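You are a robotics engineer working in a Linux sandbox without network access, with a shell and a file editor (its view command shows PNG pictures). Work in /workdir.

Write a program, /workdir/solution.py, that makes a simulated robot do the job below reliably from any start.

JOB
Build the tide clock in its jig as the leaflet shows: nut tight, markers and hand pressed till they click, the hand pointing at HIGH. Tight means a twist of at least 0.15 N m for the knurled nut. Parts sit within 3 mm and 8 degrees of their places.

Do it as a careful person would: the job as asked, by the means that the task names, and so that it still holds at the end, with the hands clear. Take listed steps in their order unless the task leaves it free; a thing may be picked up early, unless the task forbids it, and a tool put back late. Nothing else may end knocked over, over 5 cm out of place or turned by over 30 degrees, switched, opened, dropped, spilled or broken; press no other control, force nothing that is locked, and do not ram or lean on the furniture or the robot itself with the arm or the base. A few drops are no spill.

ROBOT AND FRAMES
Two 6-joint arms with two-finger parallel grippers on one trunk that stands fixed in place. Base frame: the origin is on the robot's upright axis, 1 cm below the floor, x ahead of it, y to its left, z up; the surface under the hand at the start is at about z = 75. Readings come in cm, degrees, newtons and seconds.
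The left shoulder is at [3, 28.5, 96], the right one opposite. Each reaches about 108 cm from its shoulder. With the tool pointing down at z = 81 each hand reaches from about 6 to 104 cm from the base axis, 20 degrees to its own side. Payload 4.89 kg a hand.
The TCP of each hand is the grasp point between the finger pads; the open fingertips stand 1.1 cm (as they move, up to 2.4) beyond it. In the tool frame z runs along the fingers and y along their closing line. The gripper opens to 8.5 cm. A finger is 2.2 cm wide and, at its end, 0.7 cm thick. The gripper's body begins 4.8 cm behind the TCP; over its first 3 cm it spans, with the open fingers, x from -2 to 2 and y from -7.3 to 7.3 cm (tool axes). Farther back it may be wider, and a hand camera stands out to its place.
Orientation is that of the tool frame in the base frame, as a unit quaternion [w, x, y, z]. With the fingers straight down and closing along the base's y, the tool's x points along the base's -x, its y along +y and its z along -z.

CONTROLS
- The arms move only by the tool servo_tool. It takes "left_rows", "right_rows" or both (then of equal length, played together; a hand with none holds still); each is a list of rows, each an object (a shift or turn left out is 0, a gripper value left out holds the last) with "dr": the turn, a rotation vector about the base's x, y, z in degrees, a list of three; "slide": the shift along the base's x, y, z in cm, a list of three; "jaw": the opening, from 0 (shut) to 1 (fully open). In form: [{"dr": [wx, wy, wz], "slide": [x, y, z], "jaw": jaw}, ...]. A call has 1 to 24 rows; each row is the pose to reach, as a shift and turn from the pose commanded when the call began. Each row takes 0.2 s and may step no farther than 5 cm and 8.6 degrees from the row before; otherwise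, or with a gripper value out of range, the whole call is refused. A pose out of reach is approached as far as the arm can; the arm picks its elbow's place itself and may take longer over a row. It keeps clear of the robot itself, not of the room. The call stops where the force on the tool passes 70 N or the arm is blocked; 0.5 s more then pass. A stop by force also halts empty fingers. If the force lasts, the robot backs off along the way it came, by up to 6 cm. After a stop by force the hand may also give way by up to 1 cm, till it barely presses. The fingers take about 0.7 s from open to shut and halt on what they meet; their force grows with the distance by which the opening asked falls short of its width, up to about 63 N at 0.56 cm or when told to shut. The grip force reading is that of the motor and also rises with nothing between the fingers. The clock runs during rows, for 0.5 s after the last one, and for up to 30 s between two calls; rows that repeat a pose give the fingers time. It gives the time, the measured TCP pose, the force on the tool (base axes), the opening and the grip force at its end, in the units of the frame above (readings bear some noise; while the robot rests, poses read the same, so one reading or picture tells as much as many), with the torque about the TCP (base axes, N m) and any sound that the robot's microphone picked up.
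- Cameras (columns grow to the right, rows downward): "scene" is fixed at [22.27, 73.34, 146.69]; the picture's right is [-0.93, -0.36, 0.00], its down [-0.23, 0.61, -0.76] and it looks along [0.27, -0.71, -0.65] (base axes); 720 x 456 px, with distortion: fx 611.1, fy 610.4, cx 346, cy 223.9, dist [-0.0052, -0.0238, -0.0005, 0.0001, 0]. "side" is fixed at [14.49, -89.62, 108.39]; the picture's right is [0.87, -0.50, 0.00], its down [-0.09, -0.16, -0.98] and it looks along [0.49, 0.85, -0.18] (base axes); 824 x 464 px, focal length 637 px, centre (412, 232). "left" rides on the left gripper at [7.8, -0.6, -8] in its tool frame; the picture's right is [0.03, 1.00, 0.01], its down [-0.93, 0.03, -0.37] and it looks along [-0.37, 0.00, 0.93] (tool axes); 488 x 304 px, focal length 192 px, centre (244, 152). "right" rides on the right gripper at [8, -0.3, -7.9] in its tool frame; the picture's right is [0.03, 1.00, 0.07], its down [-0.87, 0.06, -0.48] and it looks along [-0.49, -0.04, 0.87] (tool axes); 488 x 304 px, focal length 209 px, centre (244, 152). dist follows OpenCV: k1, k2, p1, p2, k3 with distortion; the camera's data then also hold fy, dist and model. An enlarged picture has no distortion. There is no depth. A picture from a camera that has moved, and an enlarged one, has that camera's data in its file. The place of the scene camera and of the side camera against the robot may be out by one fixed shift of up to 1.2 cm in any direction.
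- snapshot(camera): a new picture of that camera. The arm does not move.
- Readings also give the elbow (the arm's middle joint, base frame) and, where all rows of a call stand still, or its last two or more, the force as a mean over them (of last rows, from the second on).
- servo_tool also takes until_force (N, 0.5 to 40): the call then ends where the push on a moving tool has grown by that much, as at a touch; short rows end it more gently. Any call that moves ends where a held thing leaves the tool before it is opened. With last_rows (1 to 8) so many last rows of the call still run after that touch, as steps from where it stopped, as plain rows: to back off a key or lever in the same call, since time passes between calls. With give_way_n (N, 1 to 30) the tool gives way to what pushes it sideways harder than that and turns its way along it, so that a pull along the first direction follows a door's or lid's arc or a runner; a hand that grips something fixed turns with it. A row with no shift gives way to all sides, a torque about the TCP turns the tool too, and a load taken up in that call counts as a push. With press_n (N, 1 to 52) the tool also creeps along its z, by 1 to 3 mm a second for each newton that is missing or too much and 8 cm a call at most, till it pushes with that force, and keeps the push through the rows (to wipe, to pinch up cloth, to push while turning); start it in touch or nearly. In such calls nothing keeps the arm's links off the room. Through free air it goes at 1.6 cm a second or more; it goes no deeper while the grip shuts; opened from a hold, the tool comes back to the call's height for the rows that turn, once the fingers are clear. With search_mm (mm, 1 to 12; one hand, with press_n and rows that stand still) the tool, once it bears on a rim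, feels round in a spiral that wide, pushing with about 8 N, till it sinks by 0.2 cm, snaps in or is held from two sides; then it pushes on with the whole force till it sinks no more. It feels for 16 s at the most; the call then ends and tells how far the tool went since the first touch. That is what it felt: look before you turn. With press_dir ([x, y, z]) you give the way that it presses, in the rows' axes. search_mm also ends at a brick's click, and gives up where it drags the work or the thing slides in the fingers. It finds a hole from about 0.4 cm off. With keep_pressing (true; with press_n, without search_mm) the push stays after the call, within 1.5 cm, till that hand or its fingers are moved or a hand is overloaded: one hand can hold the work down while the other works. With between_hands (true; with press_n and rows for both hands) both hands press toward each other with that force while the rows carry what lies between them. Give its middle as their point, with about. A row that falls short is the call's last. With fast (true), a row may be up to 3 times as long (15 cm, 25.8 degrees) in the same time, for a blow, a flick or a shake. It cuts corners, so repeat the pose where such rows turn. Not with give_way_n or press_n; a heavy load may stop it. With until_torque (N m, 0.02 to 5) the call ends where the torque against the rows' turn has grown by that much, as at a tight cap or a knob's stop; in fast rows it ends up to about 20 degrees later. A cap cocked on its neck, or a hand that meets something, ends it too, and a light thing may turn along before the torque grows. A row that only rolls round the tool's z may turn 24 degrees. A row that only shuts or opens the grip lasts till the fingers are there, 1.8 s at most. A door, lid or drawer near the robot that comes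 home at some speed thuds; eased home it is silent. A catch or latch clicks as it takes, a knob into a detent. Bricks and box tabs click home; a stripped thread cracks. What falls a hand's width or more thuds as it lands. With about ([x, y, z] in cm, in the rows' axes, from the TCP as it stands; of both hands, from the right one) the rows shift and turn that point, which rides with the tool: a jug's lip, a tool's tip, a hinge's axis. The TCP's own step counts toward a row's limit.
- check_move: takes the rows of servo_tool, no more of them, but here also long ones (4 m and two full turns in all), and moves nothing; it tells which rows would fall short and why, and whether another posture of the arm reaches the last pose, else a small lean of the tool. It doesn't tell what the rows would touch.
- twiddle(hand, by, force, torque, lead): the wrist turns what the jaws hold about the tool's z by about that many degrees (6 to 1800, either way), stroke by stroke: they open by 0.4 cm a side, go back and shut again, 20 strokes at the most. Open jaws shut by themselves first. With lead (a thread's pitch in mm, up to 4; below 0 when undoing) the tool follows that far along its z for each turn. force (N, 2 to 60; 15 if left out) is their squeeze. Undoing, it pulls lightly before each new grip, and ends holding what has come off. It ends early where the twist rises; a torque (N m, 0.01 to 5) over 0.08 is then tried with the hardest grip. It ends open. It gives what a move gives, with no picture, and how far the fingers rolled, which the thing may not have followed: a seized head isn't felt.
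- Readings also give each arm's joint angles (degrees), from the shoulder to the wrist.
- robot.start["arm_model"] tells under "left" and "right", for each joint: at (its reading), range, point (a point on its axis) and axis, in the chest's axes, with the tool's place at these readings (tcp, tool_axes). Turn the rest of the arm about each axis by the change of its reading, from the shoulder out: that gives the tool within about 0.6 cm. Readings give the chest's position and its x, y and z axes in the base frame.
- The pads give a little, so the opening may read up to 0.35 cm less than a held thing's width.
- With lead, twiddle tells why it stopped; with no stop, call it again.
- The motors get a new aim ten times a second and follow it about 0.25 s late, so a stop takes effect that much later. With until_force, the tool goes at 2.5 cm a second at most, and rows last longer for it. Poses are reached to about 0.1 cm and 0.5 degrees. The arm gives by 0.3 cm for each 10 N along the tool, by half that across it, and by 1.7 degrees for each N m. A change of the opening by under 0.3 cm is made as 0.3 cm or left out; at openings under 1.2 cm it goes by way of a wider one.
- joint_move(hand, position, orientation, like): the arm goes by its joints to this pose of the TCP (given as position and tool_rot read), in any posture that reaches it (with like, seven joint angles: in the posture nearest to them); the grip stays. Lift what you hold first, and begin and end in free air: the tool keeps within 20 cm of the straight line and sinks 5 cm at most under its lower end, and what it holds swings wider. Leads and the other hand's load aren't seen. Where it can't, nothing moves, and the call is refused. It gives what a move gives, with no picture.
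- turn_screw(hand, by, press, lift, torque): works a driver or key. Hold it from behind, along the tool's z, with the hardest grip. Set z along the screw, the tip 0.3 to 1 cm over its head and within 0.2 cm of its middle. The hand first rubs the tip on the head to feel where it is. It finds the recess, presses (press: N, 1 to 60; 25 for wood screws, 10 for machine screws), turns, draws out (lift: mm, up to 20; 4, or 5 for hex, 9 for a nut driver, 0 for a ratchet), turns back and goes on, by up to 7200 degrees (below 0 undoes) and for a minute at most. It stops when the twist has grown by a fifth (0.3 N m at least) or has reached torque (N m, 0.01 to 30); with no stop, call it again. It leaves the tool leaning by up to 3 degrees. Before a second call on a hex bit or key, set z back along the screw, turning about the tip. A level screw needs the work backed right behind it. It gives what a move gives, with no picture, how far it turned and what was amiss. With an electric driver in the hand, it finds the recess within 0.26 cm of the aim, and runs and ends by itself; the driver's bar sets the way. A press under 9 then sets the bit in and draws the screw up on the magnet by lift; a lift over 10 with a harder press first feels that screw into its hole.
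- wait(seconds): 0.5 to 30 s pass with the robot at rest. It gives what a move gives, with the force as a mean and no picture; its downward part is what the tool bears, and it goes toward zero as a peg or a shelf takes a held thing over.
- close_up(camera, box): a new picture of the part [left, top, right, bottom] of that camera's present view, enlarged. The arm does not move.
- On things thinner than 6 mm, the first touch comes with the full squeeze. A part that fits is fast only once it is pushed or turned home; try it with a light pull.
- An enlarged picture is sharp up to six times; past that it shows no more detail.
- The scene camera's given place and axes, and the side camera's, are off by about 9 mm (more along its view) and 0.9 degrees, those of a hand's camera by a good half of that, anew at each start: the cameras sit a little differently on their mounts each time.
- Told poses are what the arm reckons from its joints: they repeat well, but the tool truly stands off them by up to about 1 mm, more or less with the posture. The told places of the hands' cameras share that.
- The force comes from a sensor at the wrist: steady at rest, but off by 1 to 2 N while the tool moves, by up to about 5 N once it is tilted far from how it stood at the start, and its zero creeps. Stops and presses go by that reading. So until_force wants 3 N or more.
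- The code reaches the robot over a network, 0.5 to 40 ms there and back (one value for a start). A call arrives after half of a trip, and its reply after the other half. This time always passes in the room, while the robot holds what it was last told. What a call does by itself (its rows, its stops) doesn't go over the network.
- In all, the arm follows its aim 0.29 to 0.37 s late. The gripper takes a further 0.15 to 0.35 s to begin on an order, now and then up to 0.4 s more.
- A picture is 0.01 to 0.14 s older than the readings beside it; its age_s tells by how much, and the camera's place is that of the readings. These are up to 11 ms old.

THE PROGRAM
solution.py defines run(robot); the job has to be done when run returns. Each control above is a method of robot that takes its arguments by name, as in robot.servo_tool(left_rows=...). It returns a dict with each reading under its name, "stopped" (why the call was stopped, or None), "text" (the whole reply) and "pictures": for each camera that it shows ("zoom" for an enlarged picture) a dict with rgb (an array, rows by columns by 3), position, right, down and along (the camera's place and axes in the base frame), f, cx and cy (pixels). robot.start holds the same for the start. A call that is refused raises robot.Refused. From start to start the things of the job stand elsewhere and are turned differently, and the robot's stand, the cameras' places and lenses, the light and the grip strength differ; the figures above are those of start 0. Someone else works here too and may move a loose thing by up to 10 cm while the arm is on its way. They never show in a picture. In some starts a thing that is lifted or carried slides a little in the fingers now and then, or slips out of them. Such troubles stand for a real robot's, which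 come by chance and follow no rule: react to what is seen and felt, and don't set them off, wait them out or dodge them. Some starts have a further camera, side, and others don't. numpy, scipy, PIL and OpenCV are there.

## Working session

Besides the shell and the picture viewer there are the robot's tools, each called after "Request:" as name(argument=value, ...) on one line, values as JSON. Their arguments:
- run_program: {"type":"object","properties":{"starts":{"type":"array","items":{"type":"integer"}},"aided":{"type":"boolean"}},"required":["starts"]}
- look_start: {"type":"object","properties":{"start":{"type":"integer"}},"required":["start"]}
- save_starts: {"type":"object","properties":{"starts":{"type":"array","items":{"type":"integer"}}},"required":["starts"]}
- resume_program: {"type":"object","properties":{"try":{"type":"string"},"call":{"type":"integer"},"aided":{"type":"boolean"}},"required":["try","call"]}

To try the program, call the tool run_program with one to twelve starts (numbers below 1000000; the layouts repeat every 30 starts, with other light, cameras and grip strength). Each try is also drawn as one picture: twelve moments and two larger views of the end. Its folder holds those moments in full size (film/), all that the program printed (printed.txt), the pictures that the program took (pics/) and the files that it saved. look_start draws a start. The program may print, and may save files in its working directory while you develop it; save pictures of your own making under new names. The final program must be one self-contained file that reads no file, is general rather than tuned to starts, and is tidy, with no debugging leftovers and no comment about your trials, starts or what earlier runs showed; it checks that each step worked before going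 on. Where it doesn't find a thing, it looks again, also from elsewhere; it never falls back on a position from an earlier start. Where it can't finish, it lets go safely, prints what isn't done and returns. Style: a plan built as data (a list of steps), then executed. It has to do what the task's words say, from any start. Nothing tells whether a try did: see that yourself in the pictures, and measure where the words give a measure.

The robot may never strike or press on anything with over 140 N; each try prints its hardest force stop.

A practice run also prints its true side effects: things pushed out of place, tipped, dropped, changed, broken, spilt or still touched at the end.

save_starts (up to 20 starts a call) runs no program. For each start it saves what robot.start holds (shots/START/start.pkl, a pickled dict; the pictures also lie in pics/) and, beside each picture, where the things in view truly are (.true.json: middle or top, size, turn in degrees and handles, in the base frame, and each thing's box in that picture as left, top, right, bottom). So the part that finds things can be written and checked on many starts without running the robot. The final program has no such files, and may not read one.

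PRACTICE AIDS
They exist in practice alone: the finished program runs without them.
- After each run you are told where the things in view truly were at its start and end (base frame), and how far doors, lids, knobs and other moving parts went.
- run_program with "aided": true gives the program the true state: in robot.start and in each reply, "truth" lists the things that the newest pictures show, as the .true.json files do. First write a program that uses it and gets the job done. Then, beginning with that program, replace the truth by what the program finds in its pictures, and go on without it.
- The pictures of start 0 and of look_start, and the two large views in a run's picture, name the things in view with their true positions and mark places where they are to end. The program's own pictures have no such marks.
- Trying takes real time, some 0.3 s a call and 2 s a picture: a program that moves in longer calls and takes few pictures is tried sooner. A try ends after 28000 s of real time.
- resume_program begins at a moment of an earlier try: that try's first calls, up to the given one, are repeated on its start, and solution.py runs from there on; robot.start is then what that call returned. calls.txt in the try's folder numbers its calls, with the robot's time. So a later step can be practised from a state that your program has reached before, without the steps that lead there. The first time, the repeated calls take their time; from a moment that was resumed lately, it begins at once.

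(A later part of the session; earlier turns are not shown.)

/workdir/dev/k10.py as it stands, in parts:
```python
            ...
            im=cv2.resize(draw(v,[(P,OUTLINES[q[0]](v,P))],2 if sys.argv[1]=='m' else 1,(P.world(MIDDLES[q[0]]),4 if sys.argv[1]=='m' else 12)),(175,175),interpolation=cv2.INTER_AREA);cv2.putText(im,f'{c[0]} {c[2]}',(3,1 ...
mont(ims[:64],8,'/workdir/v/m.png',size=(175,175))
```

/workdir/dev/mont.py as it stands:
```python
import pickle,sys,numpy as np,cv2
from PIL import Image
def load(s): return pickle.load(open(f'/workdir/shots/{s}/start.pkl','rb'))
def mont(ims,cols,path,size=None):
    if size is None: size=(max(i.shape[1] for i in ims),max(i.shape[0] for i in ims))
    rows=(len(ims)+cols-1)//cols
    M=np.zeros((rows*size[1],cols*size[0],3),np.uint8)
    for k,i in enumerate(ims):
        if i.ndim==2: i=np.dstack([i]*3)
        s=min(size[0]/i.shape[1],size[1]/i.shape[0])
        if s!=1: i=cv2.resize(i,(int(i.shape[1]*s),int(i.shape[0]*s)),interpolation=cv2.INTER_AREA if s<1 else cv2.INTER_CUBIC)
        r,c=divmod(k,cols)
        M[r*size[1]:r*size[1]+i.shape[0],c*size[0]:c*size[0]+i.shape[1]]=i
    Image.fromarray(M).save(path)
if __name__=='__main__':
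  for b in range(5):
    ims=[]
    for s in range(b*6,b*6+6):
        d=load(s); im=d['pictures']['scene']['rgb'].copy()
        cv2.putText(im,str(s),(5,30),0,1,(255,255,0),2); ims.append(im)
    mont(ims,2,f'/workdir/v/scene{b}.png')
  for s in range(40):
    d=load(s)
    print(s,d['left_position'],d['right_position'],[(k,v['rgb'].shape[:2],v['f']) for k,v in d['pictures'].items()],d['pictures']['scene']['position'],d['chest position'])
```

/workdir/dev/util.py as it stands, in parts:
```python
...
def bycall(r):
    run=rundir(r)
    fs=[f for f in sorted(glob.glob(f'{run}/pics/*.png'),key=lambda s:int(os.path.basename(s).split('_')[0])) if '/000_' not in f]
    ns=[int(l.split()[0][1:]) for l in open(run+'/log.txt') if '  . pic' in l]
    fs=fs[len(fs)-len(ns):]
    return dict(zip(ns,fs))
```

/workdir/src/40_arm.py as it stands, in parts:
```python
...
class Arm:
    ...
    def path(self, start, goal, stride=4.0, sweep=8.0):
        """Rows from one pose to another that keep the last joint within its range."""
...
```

Request:
run_program(starts=[31,33,34,35,36,37,38,39,40,41])

```text
start 31: the program ran to its end; ended at 701 s after 592 calls; force stops 0; side effects: none; picture: runs/040_start31/film.png
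truly, at the start (base frame, cm): clock movement middle [43.2, 17.7, 77.5], turned 84.0 degrees; tide dial middle [64.6, 22.9, 79.9], turned 15.0 degrees; dial washer middle [47.6, -17.5, 76.5], turned -27.0 degrees; sea glass marker middle [58.2, -18.5, 76.8], turned 119.0 degrees; sea glass marker middle [53.3, -17.8, 76.8], turned -180.0 degrees; sea glass marker middle [73.5, -36.8, 75.8], turned 80.0 degrees; sea glass marker middle [56.9, -40.6, 75.8], turned -168.0 degrees; sea glass marker middle [71.0, -25.7, 75.8], turned -71.0 degrees; sea glass marker middle [56.9, -27.8, 76.8], turned 133.0 degrees; sea glass marker middle [62.5, -23.8, 76.8], turned 156.0 degrees; sea glass marker middle [57.6, -23.1, 76.8], turned 77.0 degrees; sea glass marker middle [73.3, -9.3, 75.8], turned -31.0 degrees; sea glass marker middle [52.7, -22.5, 76.8], turned -9.0 degrees; sea glass marker middle [52.0, -27.1, 76.8], turned -129.0 degrees; sea glass marker middle [83.1, -30.7, 75.8], turned 29.0 degrees; knurled nut middle [47.3, -21.2, 75.8], turned -8.0 degrees
truly, at the end (base frame, cm): clock movement middle [55.2, 1.2, 81.0], turned 156.0 degrees; tide dial middle [64.6, 22.9, 79.9], turned 15.0 degrees; dial washer middle [47.6, -17.5, 76.5], turned -27.0 degrees; sea glass marker middle [58.2, -18.5, 76.8], turned 119.0 degrees; sea glass marker middle [53.3, -17.8, 76.8], turned -180.0 degrees; sea glass marker middle [73.5, -36.8, 75.8], turned 80.0 degrees; sea glass marker middle [56.9, -40.6, 75.8], turned -168.0 degrees; sea glass marker middle [71.0, -25.7, 75.8], turned -71.0 degrees; sea glass marker middle [56.9, -27.8, 76.8], turned 133.0 degrees; sea glass marker middle [62.5, -23.8, 76.8], turned 156.0 degrees; sea glass marker middle [57.6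, -23.1, 76.8], turned 77.0 degrees; sea glass marker middle [73.3, -9.3, 75.8], turned -31.0 degrees; sea glass marker middle [52.7, -22.5, 76.8], turned -9.0 degrees; sea glass marker middle [52.0, -27.1, 76.8], turned -129.0 degrees; sea glass marker middle [83.1, -30.7, 75.8], turned 29.0 degrees; knurled nut middle [47.3, -21.2, 75.8], turned -8.0 degrees
set the movement into the jig: dropped
set the movement into the jig: the movement was not found
set the movement into the jig: the movement was not found
set the movement into the jig: the movement was not found
set the movement into the jig: the movement was not found
set the movement into the jig: the movement was not found
set the movement into the jig: the movement was not found
aise Setback("could not " + step.title)
<run_path>.Setback: could not set the movement into the jig

start 33: the program ran to its end; ended at 124 s after 106 calls; force stops 0; side effects: none; picture: runs/040_start33/film.png
truly, at the start (base frame, cm): clock movement middle [44.6, 18.4, 75.7], turned -132.0 degrees; tide dial middle [57.8, 30.4, 78.0], turned -91.0 degrees; dial washer middle [56.3, -13.9, 74.7], turned -165.0 degrees; sea glass marker middle [72.0, -16.7, 75.0], turned -28.0 degrees; sea glass marker middle [62.4, -17.5, 75.0], turned -153.0 degrees; sea glass marker middle [78.0, -27.4, 74.0], turned -16.0 degrees; sea glass marker middle [51.4, -22.6, 74.0], turned -91.0 degrees; sea glass marker middle [67.2, -17.1, 75.0], turned 144.0 degrees; sea glass marker middle [76.7, -9.8, 74.0], turned -144.0 degrees; sea glass marker middle [67.6, -21.7, 75.0], turned 63.0 degrees; sea glass marker middle [81.4, -23.2, 74.0], turned -74.0 degrees; sea glass marker middle [66.8, -12.5, 75.0], turned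 110.0 degrees; sea glass marker middle [62.8, -22.1, 75.0], turned 100.0 degrees; sea glass marker middle [62.0, -13.0, 75.0], turned 37.0 degrees; sea glass marker middle [71.0, -32.9, 74.0], turned 9.0 degrees; knurled nut middle [44.2, -15.1, 73.6], turned 157.0 degrees
truly, at the end (base frame, cm): clock movement middle [64.2, 3.5, 77.3], turned -85.0 degrees; tide dial middle [57.9, 30.4, 78.0], turned -91.0 degrees; dial washer middle [56.3, -13.9, 74.7], turned -165.0 degrees; sea glass marker middle [72.0, -16.7, 75.0], turned -28.0 degrees; sea glass marker middle [62.4, -17.5, 75.0], turned -153.0 degrees; sea glass marker middle [78.0, -27.4, 74.0], turned -16.0 degrees; sea glass marker middle [51.4, -22.6, 74.0], turned -91.0 degrees; sea glass marker middle [67.2, -17.1, 75.0], turned 144.0 degrees; sea glass marker middle [76.7, -9.8, 74.0], turned -144.0 degrees; sea glass marker middle [67.6, -21.7, 75.0], turned 63.0 degrees; sea glass marker middle [81.4, -23.2, 74.0], turned -74.0 degrees; sea glass marker middle [66.8, -12.5, 75.0], turned 110.0 degrees; sea glass marker middle [62.8, -22.1, 75.0], turned 100.0 degrees; sea glass marker middle [62.0, -13.0, 75.0], turned 37.0 degrees; sea glass marker middle [71.0, -32.9, 74.0], turned 9.0 degrees; knurled nut middle [44.2, -15.1, 73.6], turned 157.0 degrees
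set the movement into the jig: dropped

start 34: the program ran to its end; ended at 127 s after 104 calls; force stops 0; side effects: none; picture: runs/040_start34/film.png
truly, at the start (base frame, cm): clock movement middle [46.4, -4.8, 76.6], turned -8.0 degrees; tide dial middle [60.8, 14.9, 79.1], turned -41.0 degrees; dial washer middle [56.0, -22.7, 75.7], turned 17.0 degrees; sea glass marker middle [68.8, -32.0, 75.9], turned 138.0 degrees; sea glass marker middle [70.8, -22.5, 75.9], turned -167.0 degrees; sea glass marker middle [84.3, -28.1, 75.0], turned 149.0 degrees; sea glass marker middle [62.1, -43.4, 75.0], turned 36.0 degrees; sea glass marker middle [62.1, -25.0, 75.9], turned 42.0 degrees; sea glass marker middle [67.6, -27.8, 75.9], turned -10.0 degrees; sea glass marker middle [66.5, -23.7, 75.9], turned 158.0 degrees; sea glass marker middle [72.0, -26.6, 75.9], turned 77.0 degrees; sea glass marker middle [65.5, -12.1, 75.0], turned -83.0 degrees; sea glass marker middle [61.0, -20.8, 75.9], turned 165.0 degrees; sea glass marker middle [58.3, -32.3, 75.4], turned 48.0 degrees; sea glass marker middle [69.6, -18.4, 75.9], turned 152.0 degrees; knurled nut middle [47.6, -24.1, 74.6], turned 17.0 degrees
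truly, at the end (base frame, cm): clock movement middle [61.9, -0.3, 77.7], turned -87.0 degrees; tide dial middle [60.8, 14.9, 79.1], turned -41.0 degrees; dial washer middle [56.0, -22.7, 75.7], turned 17.0 degrees; sea glass marker middle [68.8, -32.0, 75.9], turned 138.0 degrees; sea glass marker middle [70.8, -22.5, 75.9], turned -167.0 degrees; sea glass marker middle [84.3, -28.1, 75.0], turned 149.0 degrees; sea glass marker middle [62.1, -43.4, 75.0], turned 36.0 degrees; sea glass marker middle [62.1, -25.0, 75.9], turned 42.0 degrees; sea glass marker middle [67.6, -27.8, 75.9], turned -10.0 degrees; sea glass marker middle [66.5, -23.7, 75.9], turned 158.0 degrees; sea glass marker middle [72.0, -26.6, 75.9], turned 77.0 degrees; sea glass marker middle [65.5, -12.1, 75.0], turned -83.0 degrees; sea glass marker middle [61.0, -20.8, 75.9], turned 165.0 degrees; sea glass marker middle [58.3, -32.3, 75.4], turned 48.0 degrees; sea glass marker middle [69.6, -18.4, 75.9], turned 152.0 degrees; knurled nut middle [47.6, -24.1, 74.6], turned 17.0 degrees
set the movement into the jig: dropped

start 35: the program ran to its end; ended at 1519 s after 1176 calls; force stops 0; side effects: none; picture: runs/040_start35/film.png
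truly, at the start (base frame, cm): clock movement middle [35.0, 15.0, 77.3], turned -20.0 degrees; tide dial middle [49.6, 14.8, 79.7], turned -86.0 degrees; dial washer middle [37.9, -24.5, 76.3], turned 165.0 degrees; sea glass marker middle [42.0, -38.3, 76.6], turned 35.0 degrees; sea glass marker middle [47.3, -34.3, 76.6], turned 70.0 degrees; sea glass marker middle [60.4, -38.2, 75.6], turned 114.0 degrees; sea glass marker middle [43.5, -24.7, 76.6], turned -21.0 degrees; sea glass marker middle [47.8, -29.7, 76.6], turned -124.0 degrees; sea glass marker middle [59.2, -17.6, 75.6], turned -35.0 degrees; sea glass marker middle [43.0, -29.2, 76.6], turned 174.0 degrees; sea glass marker middle [61.2, -34.0, 75.6], turned -54.0 degrees; sea glass marker middle [46.3, -20.3, 75.6], turned -95.0 degrees; sea glass marker middle [52.5, -30.3, 76.6], turned 154.0 degrees; sea glass marker middle [42.5, -33.8, 76.6], turned -8.0 degrees; sea glass marker middle [51.1, -46.1, 75.6], turned -172.0 degrees; knurled nut middle [30.5, -21.5, 75.2], turned -12.0 degrees
truly, at the end (base frame, cm): clock movement middle [48.0, -6.5, 79.1], turned -92.0 degrees; tide dial middle [49.6, 14.7, 79.7], turned -86.0 degrees; dial washer middle [37.9, -24.5, 76.3], turned 165.0 degrees; sea glass marker middle [42.0, -38.3, 76.6], turned 35.0 degrees; sea glass marker middle [47.3, -34.3, 76.6], turned 70.0 degrees; sea glass marker middle [60.4, -38.2, 75.6], turned 114.0 degrees; sea glass marker middle [43.5, -24.7, 76.6], turned -21.0 degrees; sea glass marker middle [47.8, -29.7, 76.6], turned -124.0 degrees; sea glass marker middle [59.2, -17.6, 75.6], turned -35.0 degrees; sea glass marker middle [43.0, -29.2, 76.6], turned 174.0 degrees; sea glass marker middle [61.2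, -34.0, 75.6], turned -54.0 degrees; sea glass marker middle [46.3, -20.3, 75.6], turned -95.0 degrees; sea glass marker middle [52.5, -30.3, 76.6], turned 154.0 degrees; sea glass marker middle [42.5, -33.8, 76.6], turned -8.0 degrees; sea glass marker middle [51.1, -46.1, 75.6], turned -172.0 degrees; knurled nut middle [30.5, -21.5, 75.2], turned -12.0 degrees
set the movement into the jig: dropped
set the movement into the jig: the movement was not found
set the movement into the jig: the movement was not found
set the movement into the jig: the movement was not found
set the movement into the jig: the movement was not found
set the movement into the jig: the movement was not found
set the movement into the jig: the movement was not found
aise Setback("could not " + step.title)
<run_path>.Setback: could not set the movement into the jig

start 36: the program ran to its end; ended at 120 s after 101 calls; force stops 0; side effects: none; picture: runs/040_start36/film.png
truly, at the start (base frame, cm): clock movement middle [35.3, 21.2, 77.5], turned -67.0 degrees; tide dial middle [51.5, 19.8, 79.8], turned 88.0 degrees; dial washer middle [42.2, -24.6, 76.5], turned -161.0 degrees; sea glass marker middle [54.6, -31.3, 76.8], turned -123.0 degrees; sea glass marker middle [38.4, -4.8, 75.8], turned 171.0 degrees; sea glass marker middle [57.6, -45.1, 75.8], turned -5.0 degrees; sea glass marker middle [50.7, -36.9, 76.8], turned -68.0 degrees; sea glass marker middle [52.6, -22.0, 76.8], turned -164.0 degrees; sea glass marker middle [57.5, -21.0, 76.8], turned -82.0 degrees; sea glass marker middle [53.6, -26.6, 76.8], turned 178.0 degrees; sea glass marker middle [59.4, -30.3, 76.8], turned 177.0 degrees; sea glass marker middle [49.7, -32.3, 76.8], turned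 48.0 degrees; sea glass marker middle [65.3, -24.7, 75.8], turned -30.0 degrees; sea glass marker middle [48.8, -27.7, 76.8], turned 78.0 degrees; sea glass marker middle [52.6, -42.5, 75.8], turned -102.0 degrees; knurled nut middle [32.5, -12.8, 75.4], turned -154.0 degrees
truly, at the end (base frame, cm): clock movement middle [52.8, -4.6, 78.8], turned -90.0 degrees; tide dial middle [52.2, 19.8, 79.8], turned 88.0 degrees; dial washer middle [42.2, -24.6, 76.5], turned -161.0 degrees; sea glass marker middle [54.6, -31.3, 76.8], turned -123.0 degrees; sea glass marker middle [38.4, -4.8, 75.8], turned 171.0 degrees; sea glass marker middle [57.6, -45.1, 75.8], turned -5.0 degrees; sea glass marker middle [50.7, -36.9, 76.8], turned -68.0 degrees; sea glass marker middle [52.6, -22.0, 76.8], turned -164.0 degrees; sea glass marker middle [57.5, -21.0, 76.8], turned -82.0 degrees; sea glass marker middle [53.6, -26.6, 76.8], turned 178.0 degrees; sea glass marker middle [59.4, -30.3, 76.8], turned 177.0 degrees; sea glass marker middle [49.7, -32.3, 76.8], turned 48.0 degrees; sea glass marker middle [65.3, -24.7, 75.8], turned -30.0 degrees; sea glass marker middle [48.8, -27.7, 76.8], turned 78.0 degrees; sea glass marker middle [52.6, -42.5, 75.8], turned -102.0 degrees; knurled nut middle [32.5, -12.8, 75.4], turned -154.0 degrees
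set the movement into the jig: dropped

start 37: the program ran to its end; ended at 699 s after 590 calls; force stops 0; side effects: none; picture: runs/040_start37/film.png
truly, at the start (base frame, cm): clock movement middle [39.1, 25.0, 76.1], turned 143.0 degrees; tide dial middle [58.6, 32.5, 78.4], turned -82.0 degrees; dial washer middle [49.2, -8.7, 75.1], turned -8.0 degrees; sea glass marker middle [60.9, -16.2, 75.4], turned 132.0 degrees; sea glass marker middle [61.5, -20.9, 75.4], turned -4.0 degrees; sea glass marker middle [71.0, -26.5, 74.3], turned 137.0 degrees; sea glass marker middle [59.7, -6.9, 75.4], turned -10.0 degrees; sea glass marker middle [56.7, -21.5, 75.4], turned 138.0 degrees; sea glass marker middle [72.2, 5.5, 74.4], turned 47.0 degrees; sea glass marker middle [54.9, -7.6, 75.4], turned 70.0 degrees; sea glass marker middle [73.6, -12.2, 74.4], turned 176.0 degrees; sea glass marker middle [60.3, -11.6, 75.4], turned 79.0 degrees; sea glass marker middle [68.9, -11.6, 74.4], turned 64.0 degrees; sea glass marker middle [56.1, -16.8, 75.4], turned -51.0 degrees; sea glass marker middle [55.5, -12.2, 75.4], turned 1.0 degrees; knurled nut middle [48.0, -12.0, 74.4], turned 48.0 degrees
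truly, at the end (base frame, cm): clock movement middle [52.0, 9.9, 77.7], turned 113.0 degrees; tide dial middle [58.6, 32.5, 78.4], turned -82.0 degrees; dial washer middle [49.2, -8.7, 75.1], turned -8.0 degrees; sea glass marker middle [60.9, -16.2, 75.4], turned 132.0 degrees; sea glass marker middle [61.5, -20.9, 75.4], turned -4.0 degrees; sea glass marker middle [71.0, -26.5, 74.3], turned 137.0 degrees; sea glass marker middle [59.7, -6.9, 75.4], turned -10.0 degrees; sea glass marker middle [56.7, -21.5, 75.4], turned 138.0 degrees; sea glass marker middle [72.2, 5.5, 74.4], turned 47.0 degrees; sea glass marker middle [54.9, -7.6, 75.4], turned 70.0 degrees; sea glass marker middle [73.6, -12.2, 74.4], turned 176.0 degrees; sea glass marker middle [60.3, -11.6, 75.4], turned 79.0 degrees; sea glass marker middle [68.9, -11.6, 74.4], turned 64.0 degrees; sea glass marker middle [56.1, -16.8, 75.4], turned -51.0 degrees; sea glass marker middle [55.5, -12.2, 75.4], turned 1.0 degrees; knurled nut middle [48.0, -12.0, 74.4], turned 48.0 degrees
set the movement into the jig: dropped
set the movement into the jig: the movement was not found
set the movement into the jig: the movement was not found
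set the movement into the jig: the movement was not found
set the movement into the jig: the movement was not found
set the movement into the jig: the movement was not found
set the movement into the jig: the movement was not found
aise Setback("could not " + step.title)
<run_path>.Setback: could not set the movement into the jig

start 38: the program ran to its end; ended at 219 s after 187 calls; force stops 0; side effects: none; picture: runs/040_start38/film.png
truly, at the start (base frame, cm): clock movement middle [37.4, 5.8, 75.8], turned 124.0 degrees; tide dial middle [53.6, 13.6, 78.4], turned -90.0 degrees; dial washer middle [45.7, -24.1, 74.8], turned -11.0 degrees; sea glass marker middle [56.3, -27.7, 75.1], turned -58.0 degrees; sea glass marker middle [51.6, -28.0, 75.1], turned -80.0 degrees; sea glass marker middle [52.1, -37.1, 75.1], turned 55.0 degrees; sea glass marker middle [56.9, -36.9, 75.1], turned -149.0 degrees; sea glass marker middle [73.6, -34.2, 74.2], turned -160.0 degrees; sea glass marker middle [56.1, -23.1, 75.1], turned 7.0 degrees; sea glass marker middle [56.6, -32.3, 75.1], turned 163.0 degrees; sea glass marker middle [51.8, -32.6, 75.1], turned 46.0 degrees; sea glass marker middle [63.8, -19.0, 74.2], turned 150.0 degrees; sea glass marker middle [68.8, -32.3, 74.2], turned 149.0 degrees; sea glass marker middle [45.5, -17.7, 74.4], turned -97.0 degrees; sea glass marker middle [69.7, -40.1, 74.2], turned 6.0 degrees; knurled nut middle [46.6, -27.4, 74.2], turned 49.0 degrees
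truly, at the end (base frame, cm): clock movement middle [55.7, -6.0, 77.1], turned -92.0 degrees; tide dial middle [53.6, 13.6, 78.4], turned -90.0 degrees; dial washer middle [45.7, -24.1, 74.8], turned -11.0 degrees; sea glass marker middle [56.3, -27.7, 75.1], turned -58.0 degrees; sea glass marker middle [51.6, -28.0, 75.1], turned -80.0 degrees; sea glass marker middle [52.1, -37.1, 75.1], turned 55.0 degrees; sea glass marker middle [56.9, -36.9, 75.1], turned -149.0 degrees; sea glass marker middle [73.6, -34.2, 74.2], turned -160.0 degrees; sea glass marker middle [56.1, -23.1, 75.1], turned 7.0 degrees; sea glass marker middle [56.6, -32.3, 75.1], turned 163.0 degrees; sea glass marker middle [51.8, -32.6, 75.1], turned 46.0 degrees; sea glass marker middle [63.8, -19.0, 74.2], turned 150.0 degrees; sea glass marker middle [68.8, -32.3, 74.2], turned 149.0 degrees; sea glass marker middle [45.5, -17.7, 74.4], turned -97.0 degrees; sea glass marker middle [69.7, -40.1, 74.2], turned 6.0 degrees; knurled nut middle [46.6, -27.4, 74.2], turned 49.0 degrees
stock: the leaflet was not found
set the movement into the jig: dropped

start 39: the program ran to its end; ended at 544 s after 482 calls; force stops 0; side effects: tide works on the floor; picture: runs/040_start39/film.png
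truly, at the start (base frame, cm): clock movement middle [37.7, 16.9, 75.6], turned -130.0 degrees; tide dial middle [57.7, 18.2, 78.1], turned 21.0 degrees; dial washer middle [46.6, -14.3, 74.6], turned 174.0 degrees; sea glass marker middle [50.2, -20.2, 74.9], turned -10.0 degrees; sea glass marker middle [48.5, -24.4, 74.9], turned -135.0 degrees; sea glass marker middle [51.9, -39.5, 74.0], turned -71.0 degrees; sea glass marker middle [61.6, -34.9, 74.0], turned 101.0 degrees; sea glass marker middle [69.5, -30.4, 74.0], turned -96.0 degrees; sea glass marker middle [51.8, -16.1, 74.9], turned -72.0 degrees; sea glass marker middle [54.5, -21.9, 74.9], turned -131.0 degrees; sea glass marker middle [58.8, -23.6, 74.9], turned -174.0 degrees; sea glass marker middle [52.9, -26.1, 74.9], turned -60.0 degrees; sea glass marker middle [56.1, -17.8, 74.9], turned -127.0 degrees; sea glass marker middle [60.5, -19.5, 74.9], turned 82.0 degrees; sea glass marker middle [66.2, -38.1, 73.9], turned -108.0 degrees; knurled nut middle [44.1, -23.7, 74.0], turned -90.0 degrees
truly, at the end (base frame, cm): clock movement middle [55.8, 25.7, 1.6], turned -50.0 degrees; tide dial middle [57.7, 18.2, 78.1], turned 21.0 degrees; dial washer middle [46.6, -14.3, 74.6], turned 174.0 degrees; sea glass marker middle [50.2, -20.2, 74.9], turned -10.0 degrees; sea glass marker middle [48.5, -24.4, 74.9], turned -135.0 degrees; sea glass marker middle [51.9, -39.5, 74.0], turned -71.0 degrees; sea glass marker middle [61.6, -34.9, 74.0], turned 101.0 degrees; sea glass marker middle [69.5, -30.4, 74.0], turned -96.0 degrees; sea glass marker middle [51.8, -16.1, 74.9], turned -72.0 degrees; sea glass marker middle [54.5, -21.9, 74.9], turned -131.0 degrees; sea glass marker middle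 [58.8, -23.6, 74.9], turned -174.0 degrees; sea glass marker middle [52.9, -26.1, 74.9], turned -60.0 degrees; sea glass marker middle [56.1, -17.8, 74.9], turned -127.0 degrees; sea glass marker middle [60.5, -19.5, 74.9], turned 82.0 degrees; sea glass marker middle [66.2, -38.1, 73.9], turned -108.0 degrees; knurled nut middle [44.1, -23.7, 74.0], turned -90.0 degrees
set the movement into the jig: dropped
set the movement into the jig: the movement was not found
set the movement into the jig: the movement was not found
set the movement into the jig: the movement was not found
set the movement into the jig: the movement was not found
set the movement into the jig: the movement was not found
set the movement into the jig: the movement was not found
aise Setback("could not " + step.title)
<run_path>.Setback: could not set the movement into the jig

start 40: the program ran to its end; ended at 247 s after 200 calls; force stops 0; side effects: none; picture: runs/040_start40/film.png
truly, at the start (base frame, cm): clock movement middle [47.0, 24.9, 76.5], turned -167.0 degrees; tide dial middle [65.1, 28.1, 79.0], turned -172.0 degrees; dial washer middle [49.6, -12.0, 75.6], turned -150.0 degrees; sea glass marker middle [56.7, -19.4, 75.9], turned 69.0 degrees; sea glass marker middle [55.0, -10.6, 75.9], turned 70.0 degrees; sea glass marker middle [57.5, -34.6, 74.9], turned -179.0 degrees; sea glass marker middle [49.9, -31.0, 74.9], turned -39.0 degrees; sea glass marker middle [60.5, -14.1, 75.9], turned -114.0 degrees; sea glass marker middle [61.3, -18.5, 75.9], turned -148.0 degrees; sea glass marker middle [64.2, -8.8, 75.9], turned -93.0 degrees; sea glass marker middle [79.2, -21.3, 74.9], turned 110.0 degrees; sea glass marker middle [59.6, -9.7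, 75.9], turned -22.0 degrees; sea glass marker middle [73.4, -20.7, 74.9], turned 71.0 degrees; sea glass marker middle [55.9, -15.0, 75.9], turned 168.0 degrees; sea glass marker middle [73.6, -25.2, 74.9], turned 158.0 degrees; knurled nut middle [52.4, -17.1, 74.9], turned -156.0 degrees
truly, at the end (base frame, cm): clock movement middle [61.8, 8.0, 77.8], turned -93.0 degrees; tide dial middle [65.1, 28.1, 79.0], turned -172.0 degrees; dial washer middle [49.6, -12.0, 75.6], turned -150.0 degrees; sea glass marker middle [56.7, -19.4, 75.9], turned 69.0 degrees; sea glass marker middle [55.0, -10.6, 75.9], turned 70.0 degrees; sea glass marker middle [57.5, -34.6, 74.9], turned -179.0 degrees; sea glass marker middle [49.9, -31.0, 74.9], turned -39.0 degrees; sea glass marker middle [60.5, -14.1, 75.9], turned -114.0 degrees; sea glass marker middle [61.3, -18.5, 75.9], turned -148.0 degrees; sea glass marker middle [64.2, -8.8, 75.9], turned -93.0 degrees; sea glass marker middle [79.2, -21.3, 74.9], turned 110.0 degrees; sea glass marker middle [59.6, -9.7, 75.9], turned -22.0 degrees; sea glass marker middle [73.4, -20.7, 74.9], turned 71.0 degrees; sea glass marker middle [55.9, -15.0, 75.9], turned 168.0 degrees; sea glass marker middle [73.6, -25.2, 74.9], turned 158.0 degrees; knurled nut middle [52.4, -17.1, 74.9], turned -156.0 degrees
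set the movement into the jig: dropped

start 41: the program ran to its end; ended at 773 s after 638 calls; force stops 0; side effects: none; picture: runs/040_start41/film.png
truly, at the start (base frame, cm): clock movement middle [37.2, 15.6, 77.5], turned 14.0 degrees; tide dial middle [47.4, 36.1, 80.0], turned -172.0 degrees; dial washer middle [45.6, -2.8, 76.5], turned 170.0 degrees; sea glass marker middle [55.6, -1.3, 76.8], turned -167.0 degrees; sea glass marker middle [60.8, -5.2, 76.8], turned 47.0 degrees; sea glass marker middle [67.4, -10.5, 75.9], turned 54.0 degrees; sea glass marker middle [52.5, -15.1, 76.8], turned 73.0 degrees; sea glass marker middle [61.3, -9.6, 76.8], turned -34.0 degrees; sea glass marker middle [56.1, -5.7, 76.8], turned 66.0 degrees; sea glass marker middle [52.0, -10.7, 76.8], turned -47.0 degrees; sea glass marker middle [56.6, -10.2, 76.8], turned -161.0 degrees; sea glass marker middle [67.8, 5.0, 75.9], turned -93.0 degrees; sea glass marker middle [51.5, -6.2, 76.8], turned -84.0 degrees; sea glass marker middle [44.9, 3.7, 75.8], turned -110.0 degrees; sea glass marker middle [74.5, -13.6, 75.9], turned 7.0 degrees; knurled nut middle [46.2, -8.5, 75.9], turned 105.0 degrees
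truly, at the end (base frame, cm): clock movement middle [40.7, 16.3, 78.2], turned 1.0 degrees; tide dial middle [47.4, 36.1, 80.0], turned -172.0 degrees; dial washer middle [45.6, -2.8, 76.5], turned 170.0 degrees; sea glass marker middle [55.6, -1.3, 76.8], turned -167.0 degrees; sea glass marker middle [60.8, -5.2, 76.8], turned 47.0 degrees; sea glass marker middle [67.4, -10.5, 75.9], turned 54.0 degrees; sea glass marker middle [52.5, -15.1, 76.8], turned 73.0 degrees; sea glass marker middle [61.3, -9.6, 76.8], turned -34.0 degrees; sea glass marker middle [56.1, -5.7, 76.8], turned 66.0 degrees; sea glass marker middle [52.0, -10.7, 76.8], turned -47.0 degrees; sea glass marker middle [56.6, -10.2, 76.8], turned -161.0 degrees; sea glass marker middle [67.8, 5.0, 75.9], turned -93.0 degrees; sea glass marker middle [51.5, -6.2, 76.8], turned -84.0 degrees; sea glass marker middle [44.9, 3.7, 75.8], turned -110.0 degrees; sea glass marker middle [74.5, -13.6, 75.9], turned 7.0 degrees; knurled nut middle [46.2, -8.5, 75.9], turned 105.0 degrees
set the movement into the jig: dropped
set the movement into the jig: the movement was not found
set the movement into the jig: the movement was not found
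set the movement into the jig: the movement was not found
set the movement into the jig: the movement was not found
set the movement into the jig: the movement was not found
set the movement into the jig: the movement is no longer where it was
aise Setback("could not " + step.title)
<run_path>.Setback: could not set the movement into the jig
```

```bash
cd /workdir; for s in 31 33 34 35 36 37 38 39 40 41; do echo "== $s"; grep -E "DROPPED" runs/040_start$s/log.txt | cut -c1-200; grep -A60 DROPPED runs/040_start$s/log.txt | grep -E " movement <|take|lay" | head -4 | cut -c1-160; done; cat dev/util.py
```

```text
== 31
#66 DROPPED movement 0.579 <[53.59  6.1  84.58] yaw72.8 tilt179.7> <[-7.42  8.43  5.76] yaw75.5 tilt0.5>
#108 movement <[56.49  1.86 76.36] yaw-16.6 tilt0.0> 0.122
#136 movement <[55.66  2.87 75.95] yaw-123.1 tilt0.0> 0.139
== 33
#66 DROPPED movement 0.935 <[63.01  3.45 82.9 ] yaw-84.5 tilt179.7> <[0.04 0.   5.78] yaw0.1 tilt0.3>
#80 movement <[62.25  3.37 74.5 ] yaw4.8 tilt0.0> 0.735
#83 take movement <[62.25  3.37 74.5 ] yaw4.8 tilt0.0> left <[62.25  3.37 77.31] yaw-175.2 tilt180.0> 19.036 6.975 True 0.000
#89 bring movement <[62.99  3.41 77.19] yaw-174.6 tilt179.9>
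== 34
#66 DROPPED movement 0.927 <[60.67 -0.33 87.79] yaw93.0 tilt179.7> <[0.05 0.   9.75] yaw0.0 tilt0.3>
#78 movement <[59.82 -0.51 75.75] yaw-0.3 tilt0.0> 0.780
#81 take movement <[59.82 -0.51 75.75] yaw-0.3 tilt0.0> left <[59.82 -0.51 78.46] yaw89.7 tilt180.0> 20.164 6.519 True 0.000
#87 bring movement <[60.63 -0.36 78.09] yaw93.0 tilt179.9>
== 35
#66 DROPPED movement 0.833 <[45.7  -5.96 88.45] yaw93.4 tilt179.8> <[-1.2   1.93  9.75] yaw6.2 tilt0.2>
#75 movement <[46.52 -6.53 75.76] yaw-61.6 tilt0.0> 0.197
#84 movement <[46.76 -6.22 76.36] yaw-1.9 tilt0.0> 0.565
#93 movement <[45.04  0.63 75.55] yaw-93.1 tilt0.0> 0.165
#99 movement <[50.72  1.68 76.07] yaw-85.8 tilt0.0> 0.146
== 36
#66 DROPPED movement 0.280 <[36.34 17.45 88.63] yaw-161.0 tilt179.9> <[-14.96  22.31   9.73] yaw18.4 tilt0.2>
#75 movement <[34.78 15.79 74.79] yaw111.2 tilt0.0> 0.773
#78 take movement <[34.78 15.79 74.79] yaw111.2 tilt0.0> left <[34.78 15.79 77.61] yaw-158.8 tilt180.0> 18.286 7.069 True 0.000
#84 bring movement <[51.54 -4.69 78.96] yaw90.6 tilt180.0>
== 37
#66 DROPPED movement 0.772 <[54.27 13.88 87.33] yaw-116.0 tilt179.8> <[-3.84  3.72  9.75] yaw-30.3 tilt0.2>
#75 movement <[52.02  7.97 74.04] yaw-157.6 tilt0.0> 0.248
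#123 movement <[52.6  10.49 74.38] yaw-156.0 tilt0.0> 0.212
== 38
#103 DROPPED movement 0.624 <[48.61 -1.38 86.99] yaw124.8 tilt179.7> <[-6.11  4.38  9.8 ] yaw-53.3 tilt0.3>
#112 movement <[49.37 -3.42 75.04] yaw-22.4 tilt0.0> 0.568
#121 movement <[49.34 -3.41 75.01] yaw-22.5 tilt0.0> 0.501
#130 movement <[49.19 -3.38 74.87] yaw-120.7 tilt0.0> 0.238
#161 movement <[49.43 -3.55 74.97] yaw-21.8 tilt0.0> 0.608
== 39
#66 DROPPED movement 0.529 <[44.34 10.54 86.8 ] yaw153.8 tilt179.8> <[-10.88   8.55   9.76] yaw-21.3 tilt0.1>
== 40
#66 DROPPED movement 0.637 <[55.1  15.19 87.84] yaw146.3 tilt179.6> <[-5.97  6.91  9.76] yaw-30.7 tilt0.2>
#75 movement <[55.13  8.37 75.57] yaw75.8 tilt0.0> 0.543
#84 movement <[55.12  8.37 75.59] yaw75.4 tilt0.0> 0.615
#87 take movement <[55.12  8.37 75.59] yaw75.4 tilt0.0> left <[55.12  8.37 78.36] yaw165.4 tilt180.0> 18.025 6.804 True 0.000
#93 bring movement <[60.66  8.   78.03] yaw86.9 tilt179.8>
== 41
#66 DROPPED movement 0.261 <[41.27 15.05 81.11] yaw172.4 tilt179.9> <[-12.85  -0.8    2.14] yaw76.7 tilt0.2>
#77 movement <[41.19 15.11 75.61] yaw91.0 tilt0.0> 0.532
#119 movement <[41.27 15.16 75.52] yaw92.0 tilt0.0> 0.577
#136 movement <[41.2  15.18 75.56] yaw91.0 tilt0.0> 0.590
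import json,glob,numpy as np,cv2,os,sys
from PIL import Image
sys.path.insert(0,'/workdir/dev'); sys.path.insert(0,'/workdir')
from mont import mont,load
def lp(path):
    path=path.replace('.png','').replace('.json','')
    d=json.load(open(path+'.json'))
    for k in('position','right','down','along'): d[k]=np.array(d[k])
    d['rgb']=np.array(Image.open(path+'.png').convert('RGB')); d['name']=os.path.basename(path)
    return d
def pics(run,pat='*'):
    return [lp(p) for p in sorted(glob.glob(f'/workdir/runs/{run}/pics/{pat}.png'),key=lambda s:int(os.path.basename(s).split('_')[0]))]
def stitch(ps):
    f=ps[0]['f']
    x0=min(-p['cx']*f/p['f'] for p in ps);y0=min(-p['cy']*f/p['f'] for p in ps)
    x1=max((p['rgb'].shape[1]-p['cx'])*f/p['f'] for p in ps);y1=max((p['rgb'].shape[0]-p['cy'])*f/p['f'] for p in ps)
    M=np.zeros((int(y1-y0)+1,int(x1-x0)+1,3),np.uint8)
    for p in ps:
        s=f/p['f']
        A=np.array([[s,0,-p['cx']*s-x0],[0,s,-p['cy']*s-y0]])
        cv2.warpAffine(p['rgb'],A,M.shape[1::-1],dst=M,borderMode=cv2.BORDER_TRANSPARENT)
    return M
def save(a,name): Image.fromarray(np.ascontiguousarray(a)).save('/workdir/v/'+name)
def draw(v,items,up=1,crop=None,gain=1.):
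    "items: list of (pose, edges)"
    im=np.clip(v.rgb*gain,0,255).astype(np.uint8)
    im=cv2.resize(im,None,fx=up,fy=up,interpolation=cv2.INTER_CUBIC)
    for pose,edges in items:
        for loc,n in edges:
            if len(loc)==0: continue
            for u in (v.project(pose.world(loc))+.5)*up-.5:
                i,j=int(round(u[1])),int(round(u[0]))
                if 0<=i<im.shape[0] and 0<=j<im.shape[1]: im[i,j]=(255,0,255)
    if crop is not None:
        c=(v.project(np.array(crop[0]))*up).astype(int);h=int(crop[1]*v.pixels_per_cm(np.array(crop[0]))*up/2)
        im=cv2.getRectSubPix(im,(2*h,2*h),(float(c[0]),float(c[1])))
    return np.ascontiguousarray(im[::-1,::-1])
def rundir(r): return sorted(glob.glob(f'/workdir/runs/{r}')+glob.glob(f'/workdir/runs/{r}_*')+glob.glob('/workdir/runs/'+r.replace('.','_start')))[0]
def bycall(r):
    run=rundir(r)
    fs=[f for f in sorted(glob.glob(f'{run}/pics/*.png'),key=lambda s:int(os.path.basename(s).split('_')[0])) if '/000_' not in f]
    ns=[int(l.split()[0][1:]) for l in open(run+'/log.txt') if '  . pic' in l]
    fs=fs[len(fs)-len(ns):]
    return dict(zip(ns,fs))
```

```bash
cd /workdir; cat > /tmp/m.py <<'E'
import sys;sys.path.insert(0,'/workdir/dev')
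from util import *
ims=[]
for s,n in ((31,108),(35,84),(37,123),(38,112),(40,75),(41,77)):
    B=bycall(f'040.{s}');ks=[k for k in B if k<=n][-3:]
    for k in ks:
        im=np.array(Image.open(B[k]).convert('RGB'))[::-1,::-1].copy();cv2.putText(im,f'{s}:{k}',(3,18),0,.6,(255,255,0),2);ims.append(im)
mont(ims,3,'/workdir/v/m.png',size=(440,274))
E
python /tmp/m.py; sed -n 1,40p runs/040_start38/log.txt | grep -v "  \. " | cut -c1-200; grep -n "leaflet" runs/040_start38/log.txt | cut -c1-150
```

```text
#10 dial <[53.05 13.87 79.7 ] yaw0.2 tilt0.0> 0.904 1
#13 jig? <[53.91 -6.3  75.27] yaw-2.1 tilt0.0> 0.897
#29 calibrated left 5 [-0.09  0.29 -0.99 -0.27  0.36 -0.16] <[53.55 13.68 78.95] yaw0.6 tilt0.2> 0.017 0.911 [ 0.1  -0.07]
#35 jig <[54.51 -5.94 74.38] yaw88.1 tilt0.0> 0.871
#41 leaflet <[ 11.91 -12.06  -1.49] axis-177 tilt59.6> 0.291
#41 SETBACK stock Setback('the leaflet was not found') take_stock find_leaflet
34:#41 leaflet <[ 11.91 -12.06  -1.49] axis-177 tilt59.6> 0.291
35:#41 SETBACK stock Setback('the leaflet was not found') take_stock find_leaflet
66:#78 leaflet <[13.55  0.62 -1.33] axis-178 tilt59.4> 0.984
71:#84 leaflet reads 1.000 ['blue', 'green', 'green', 'white', 'green', 'green', 'brown', 'aqua', 'aqua', 'white', 'aqua', 'aqua'] [{'blue', 'white', 
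```

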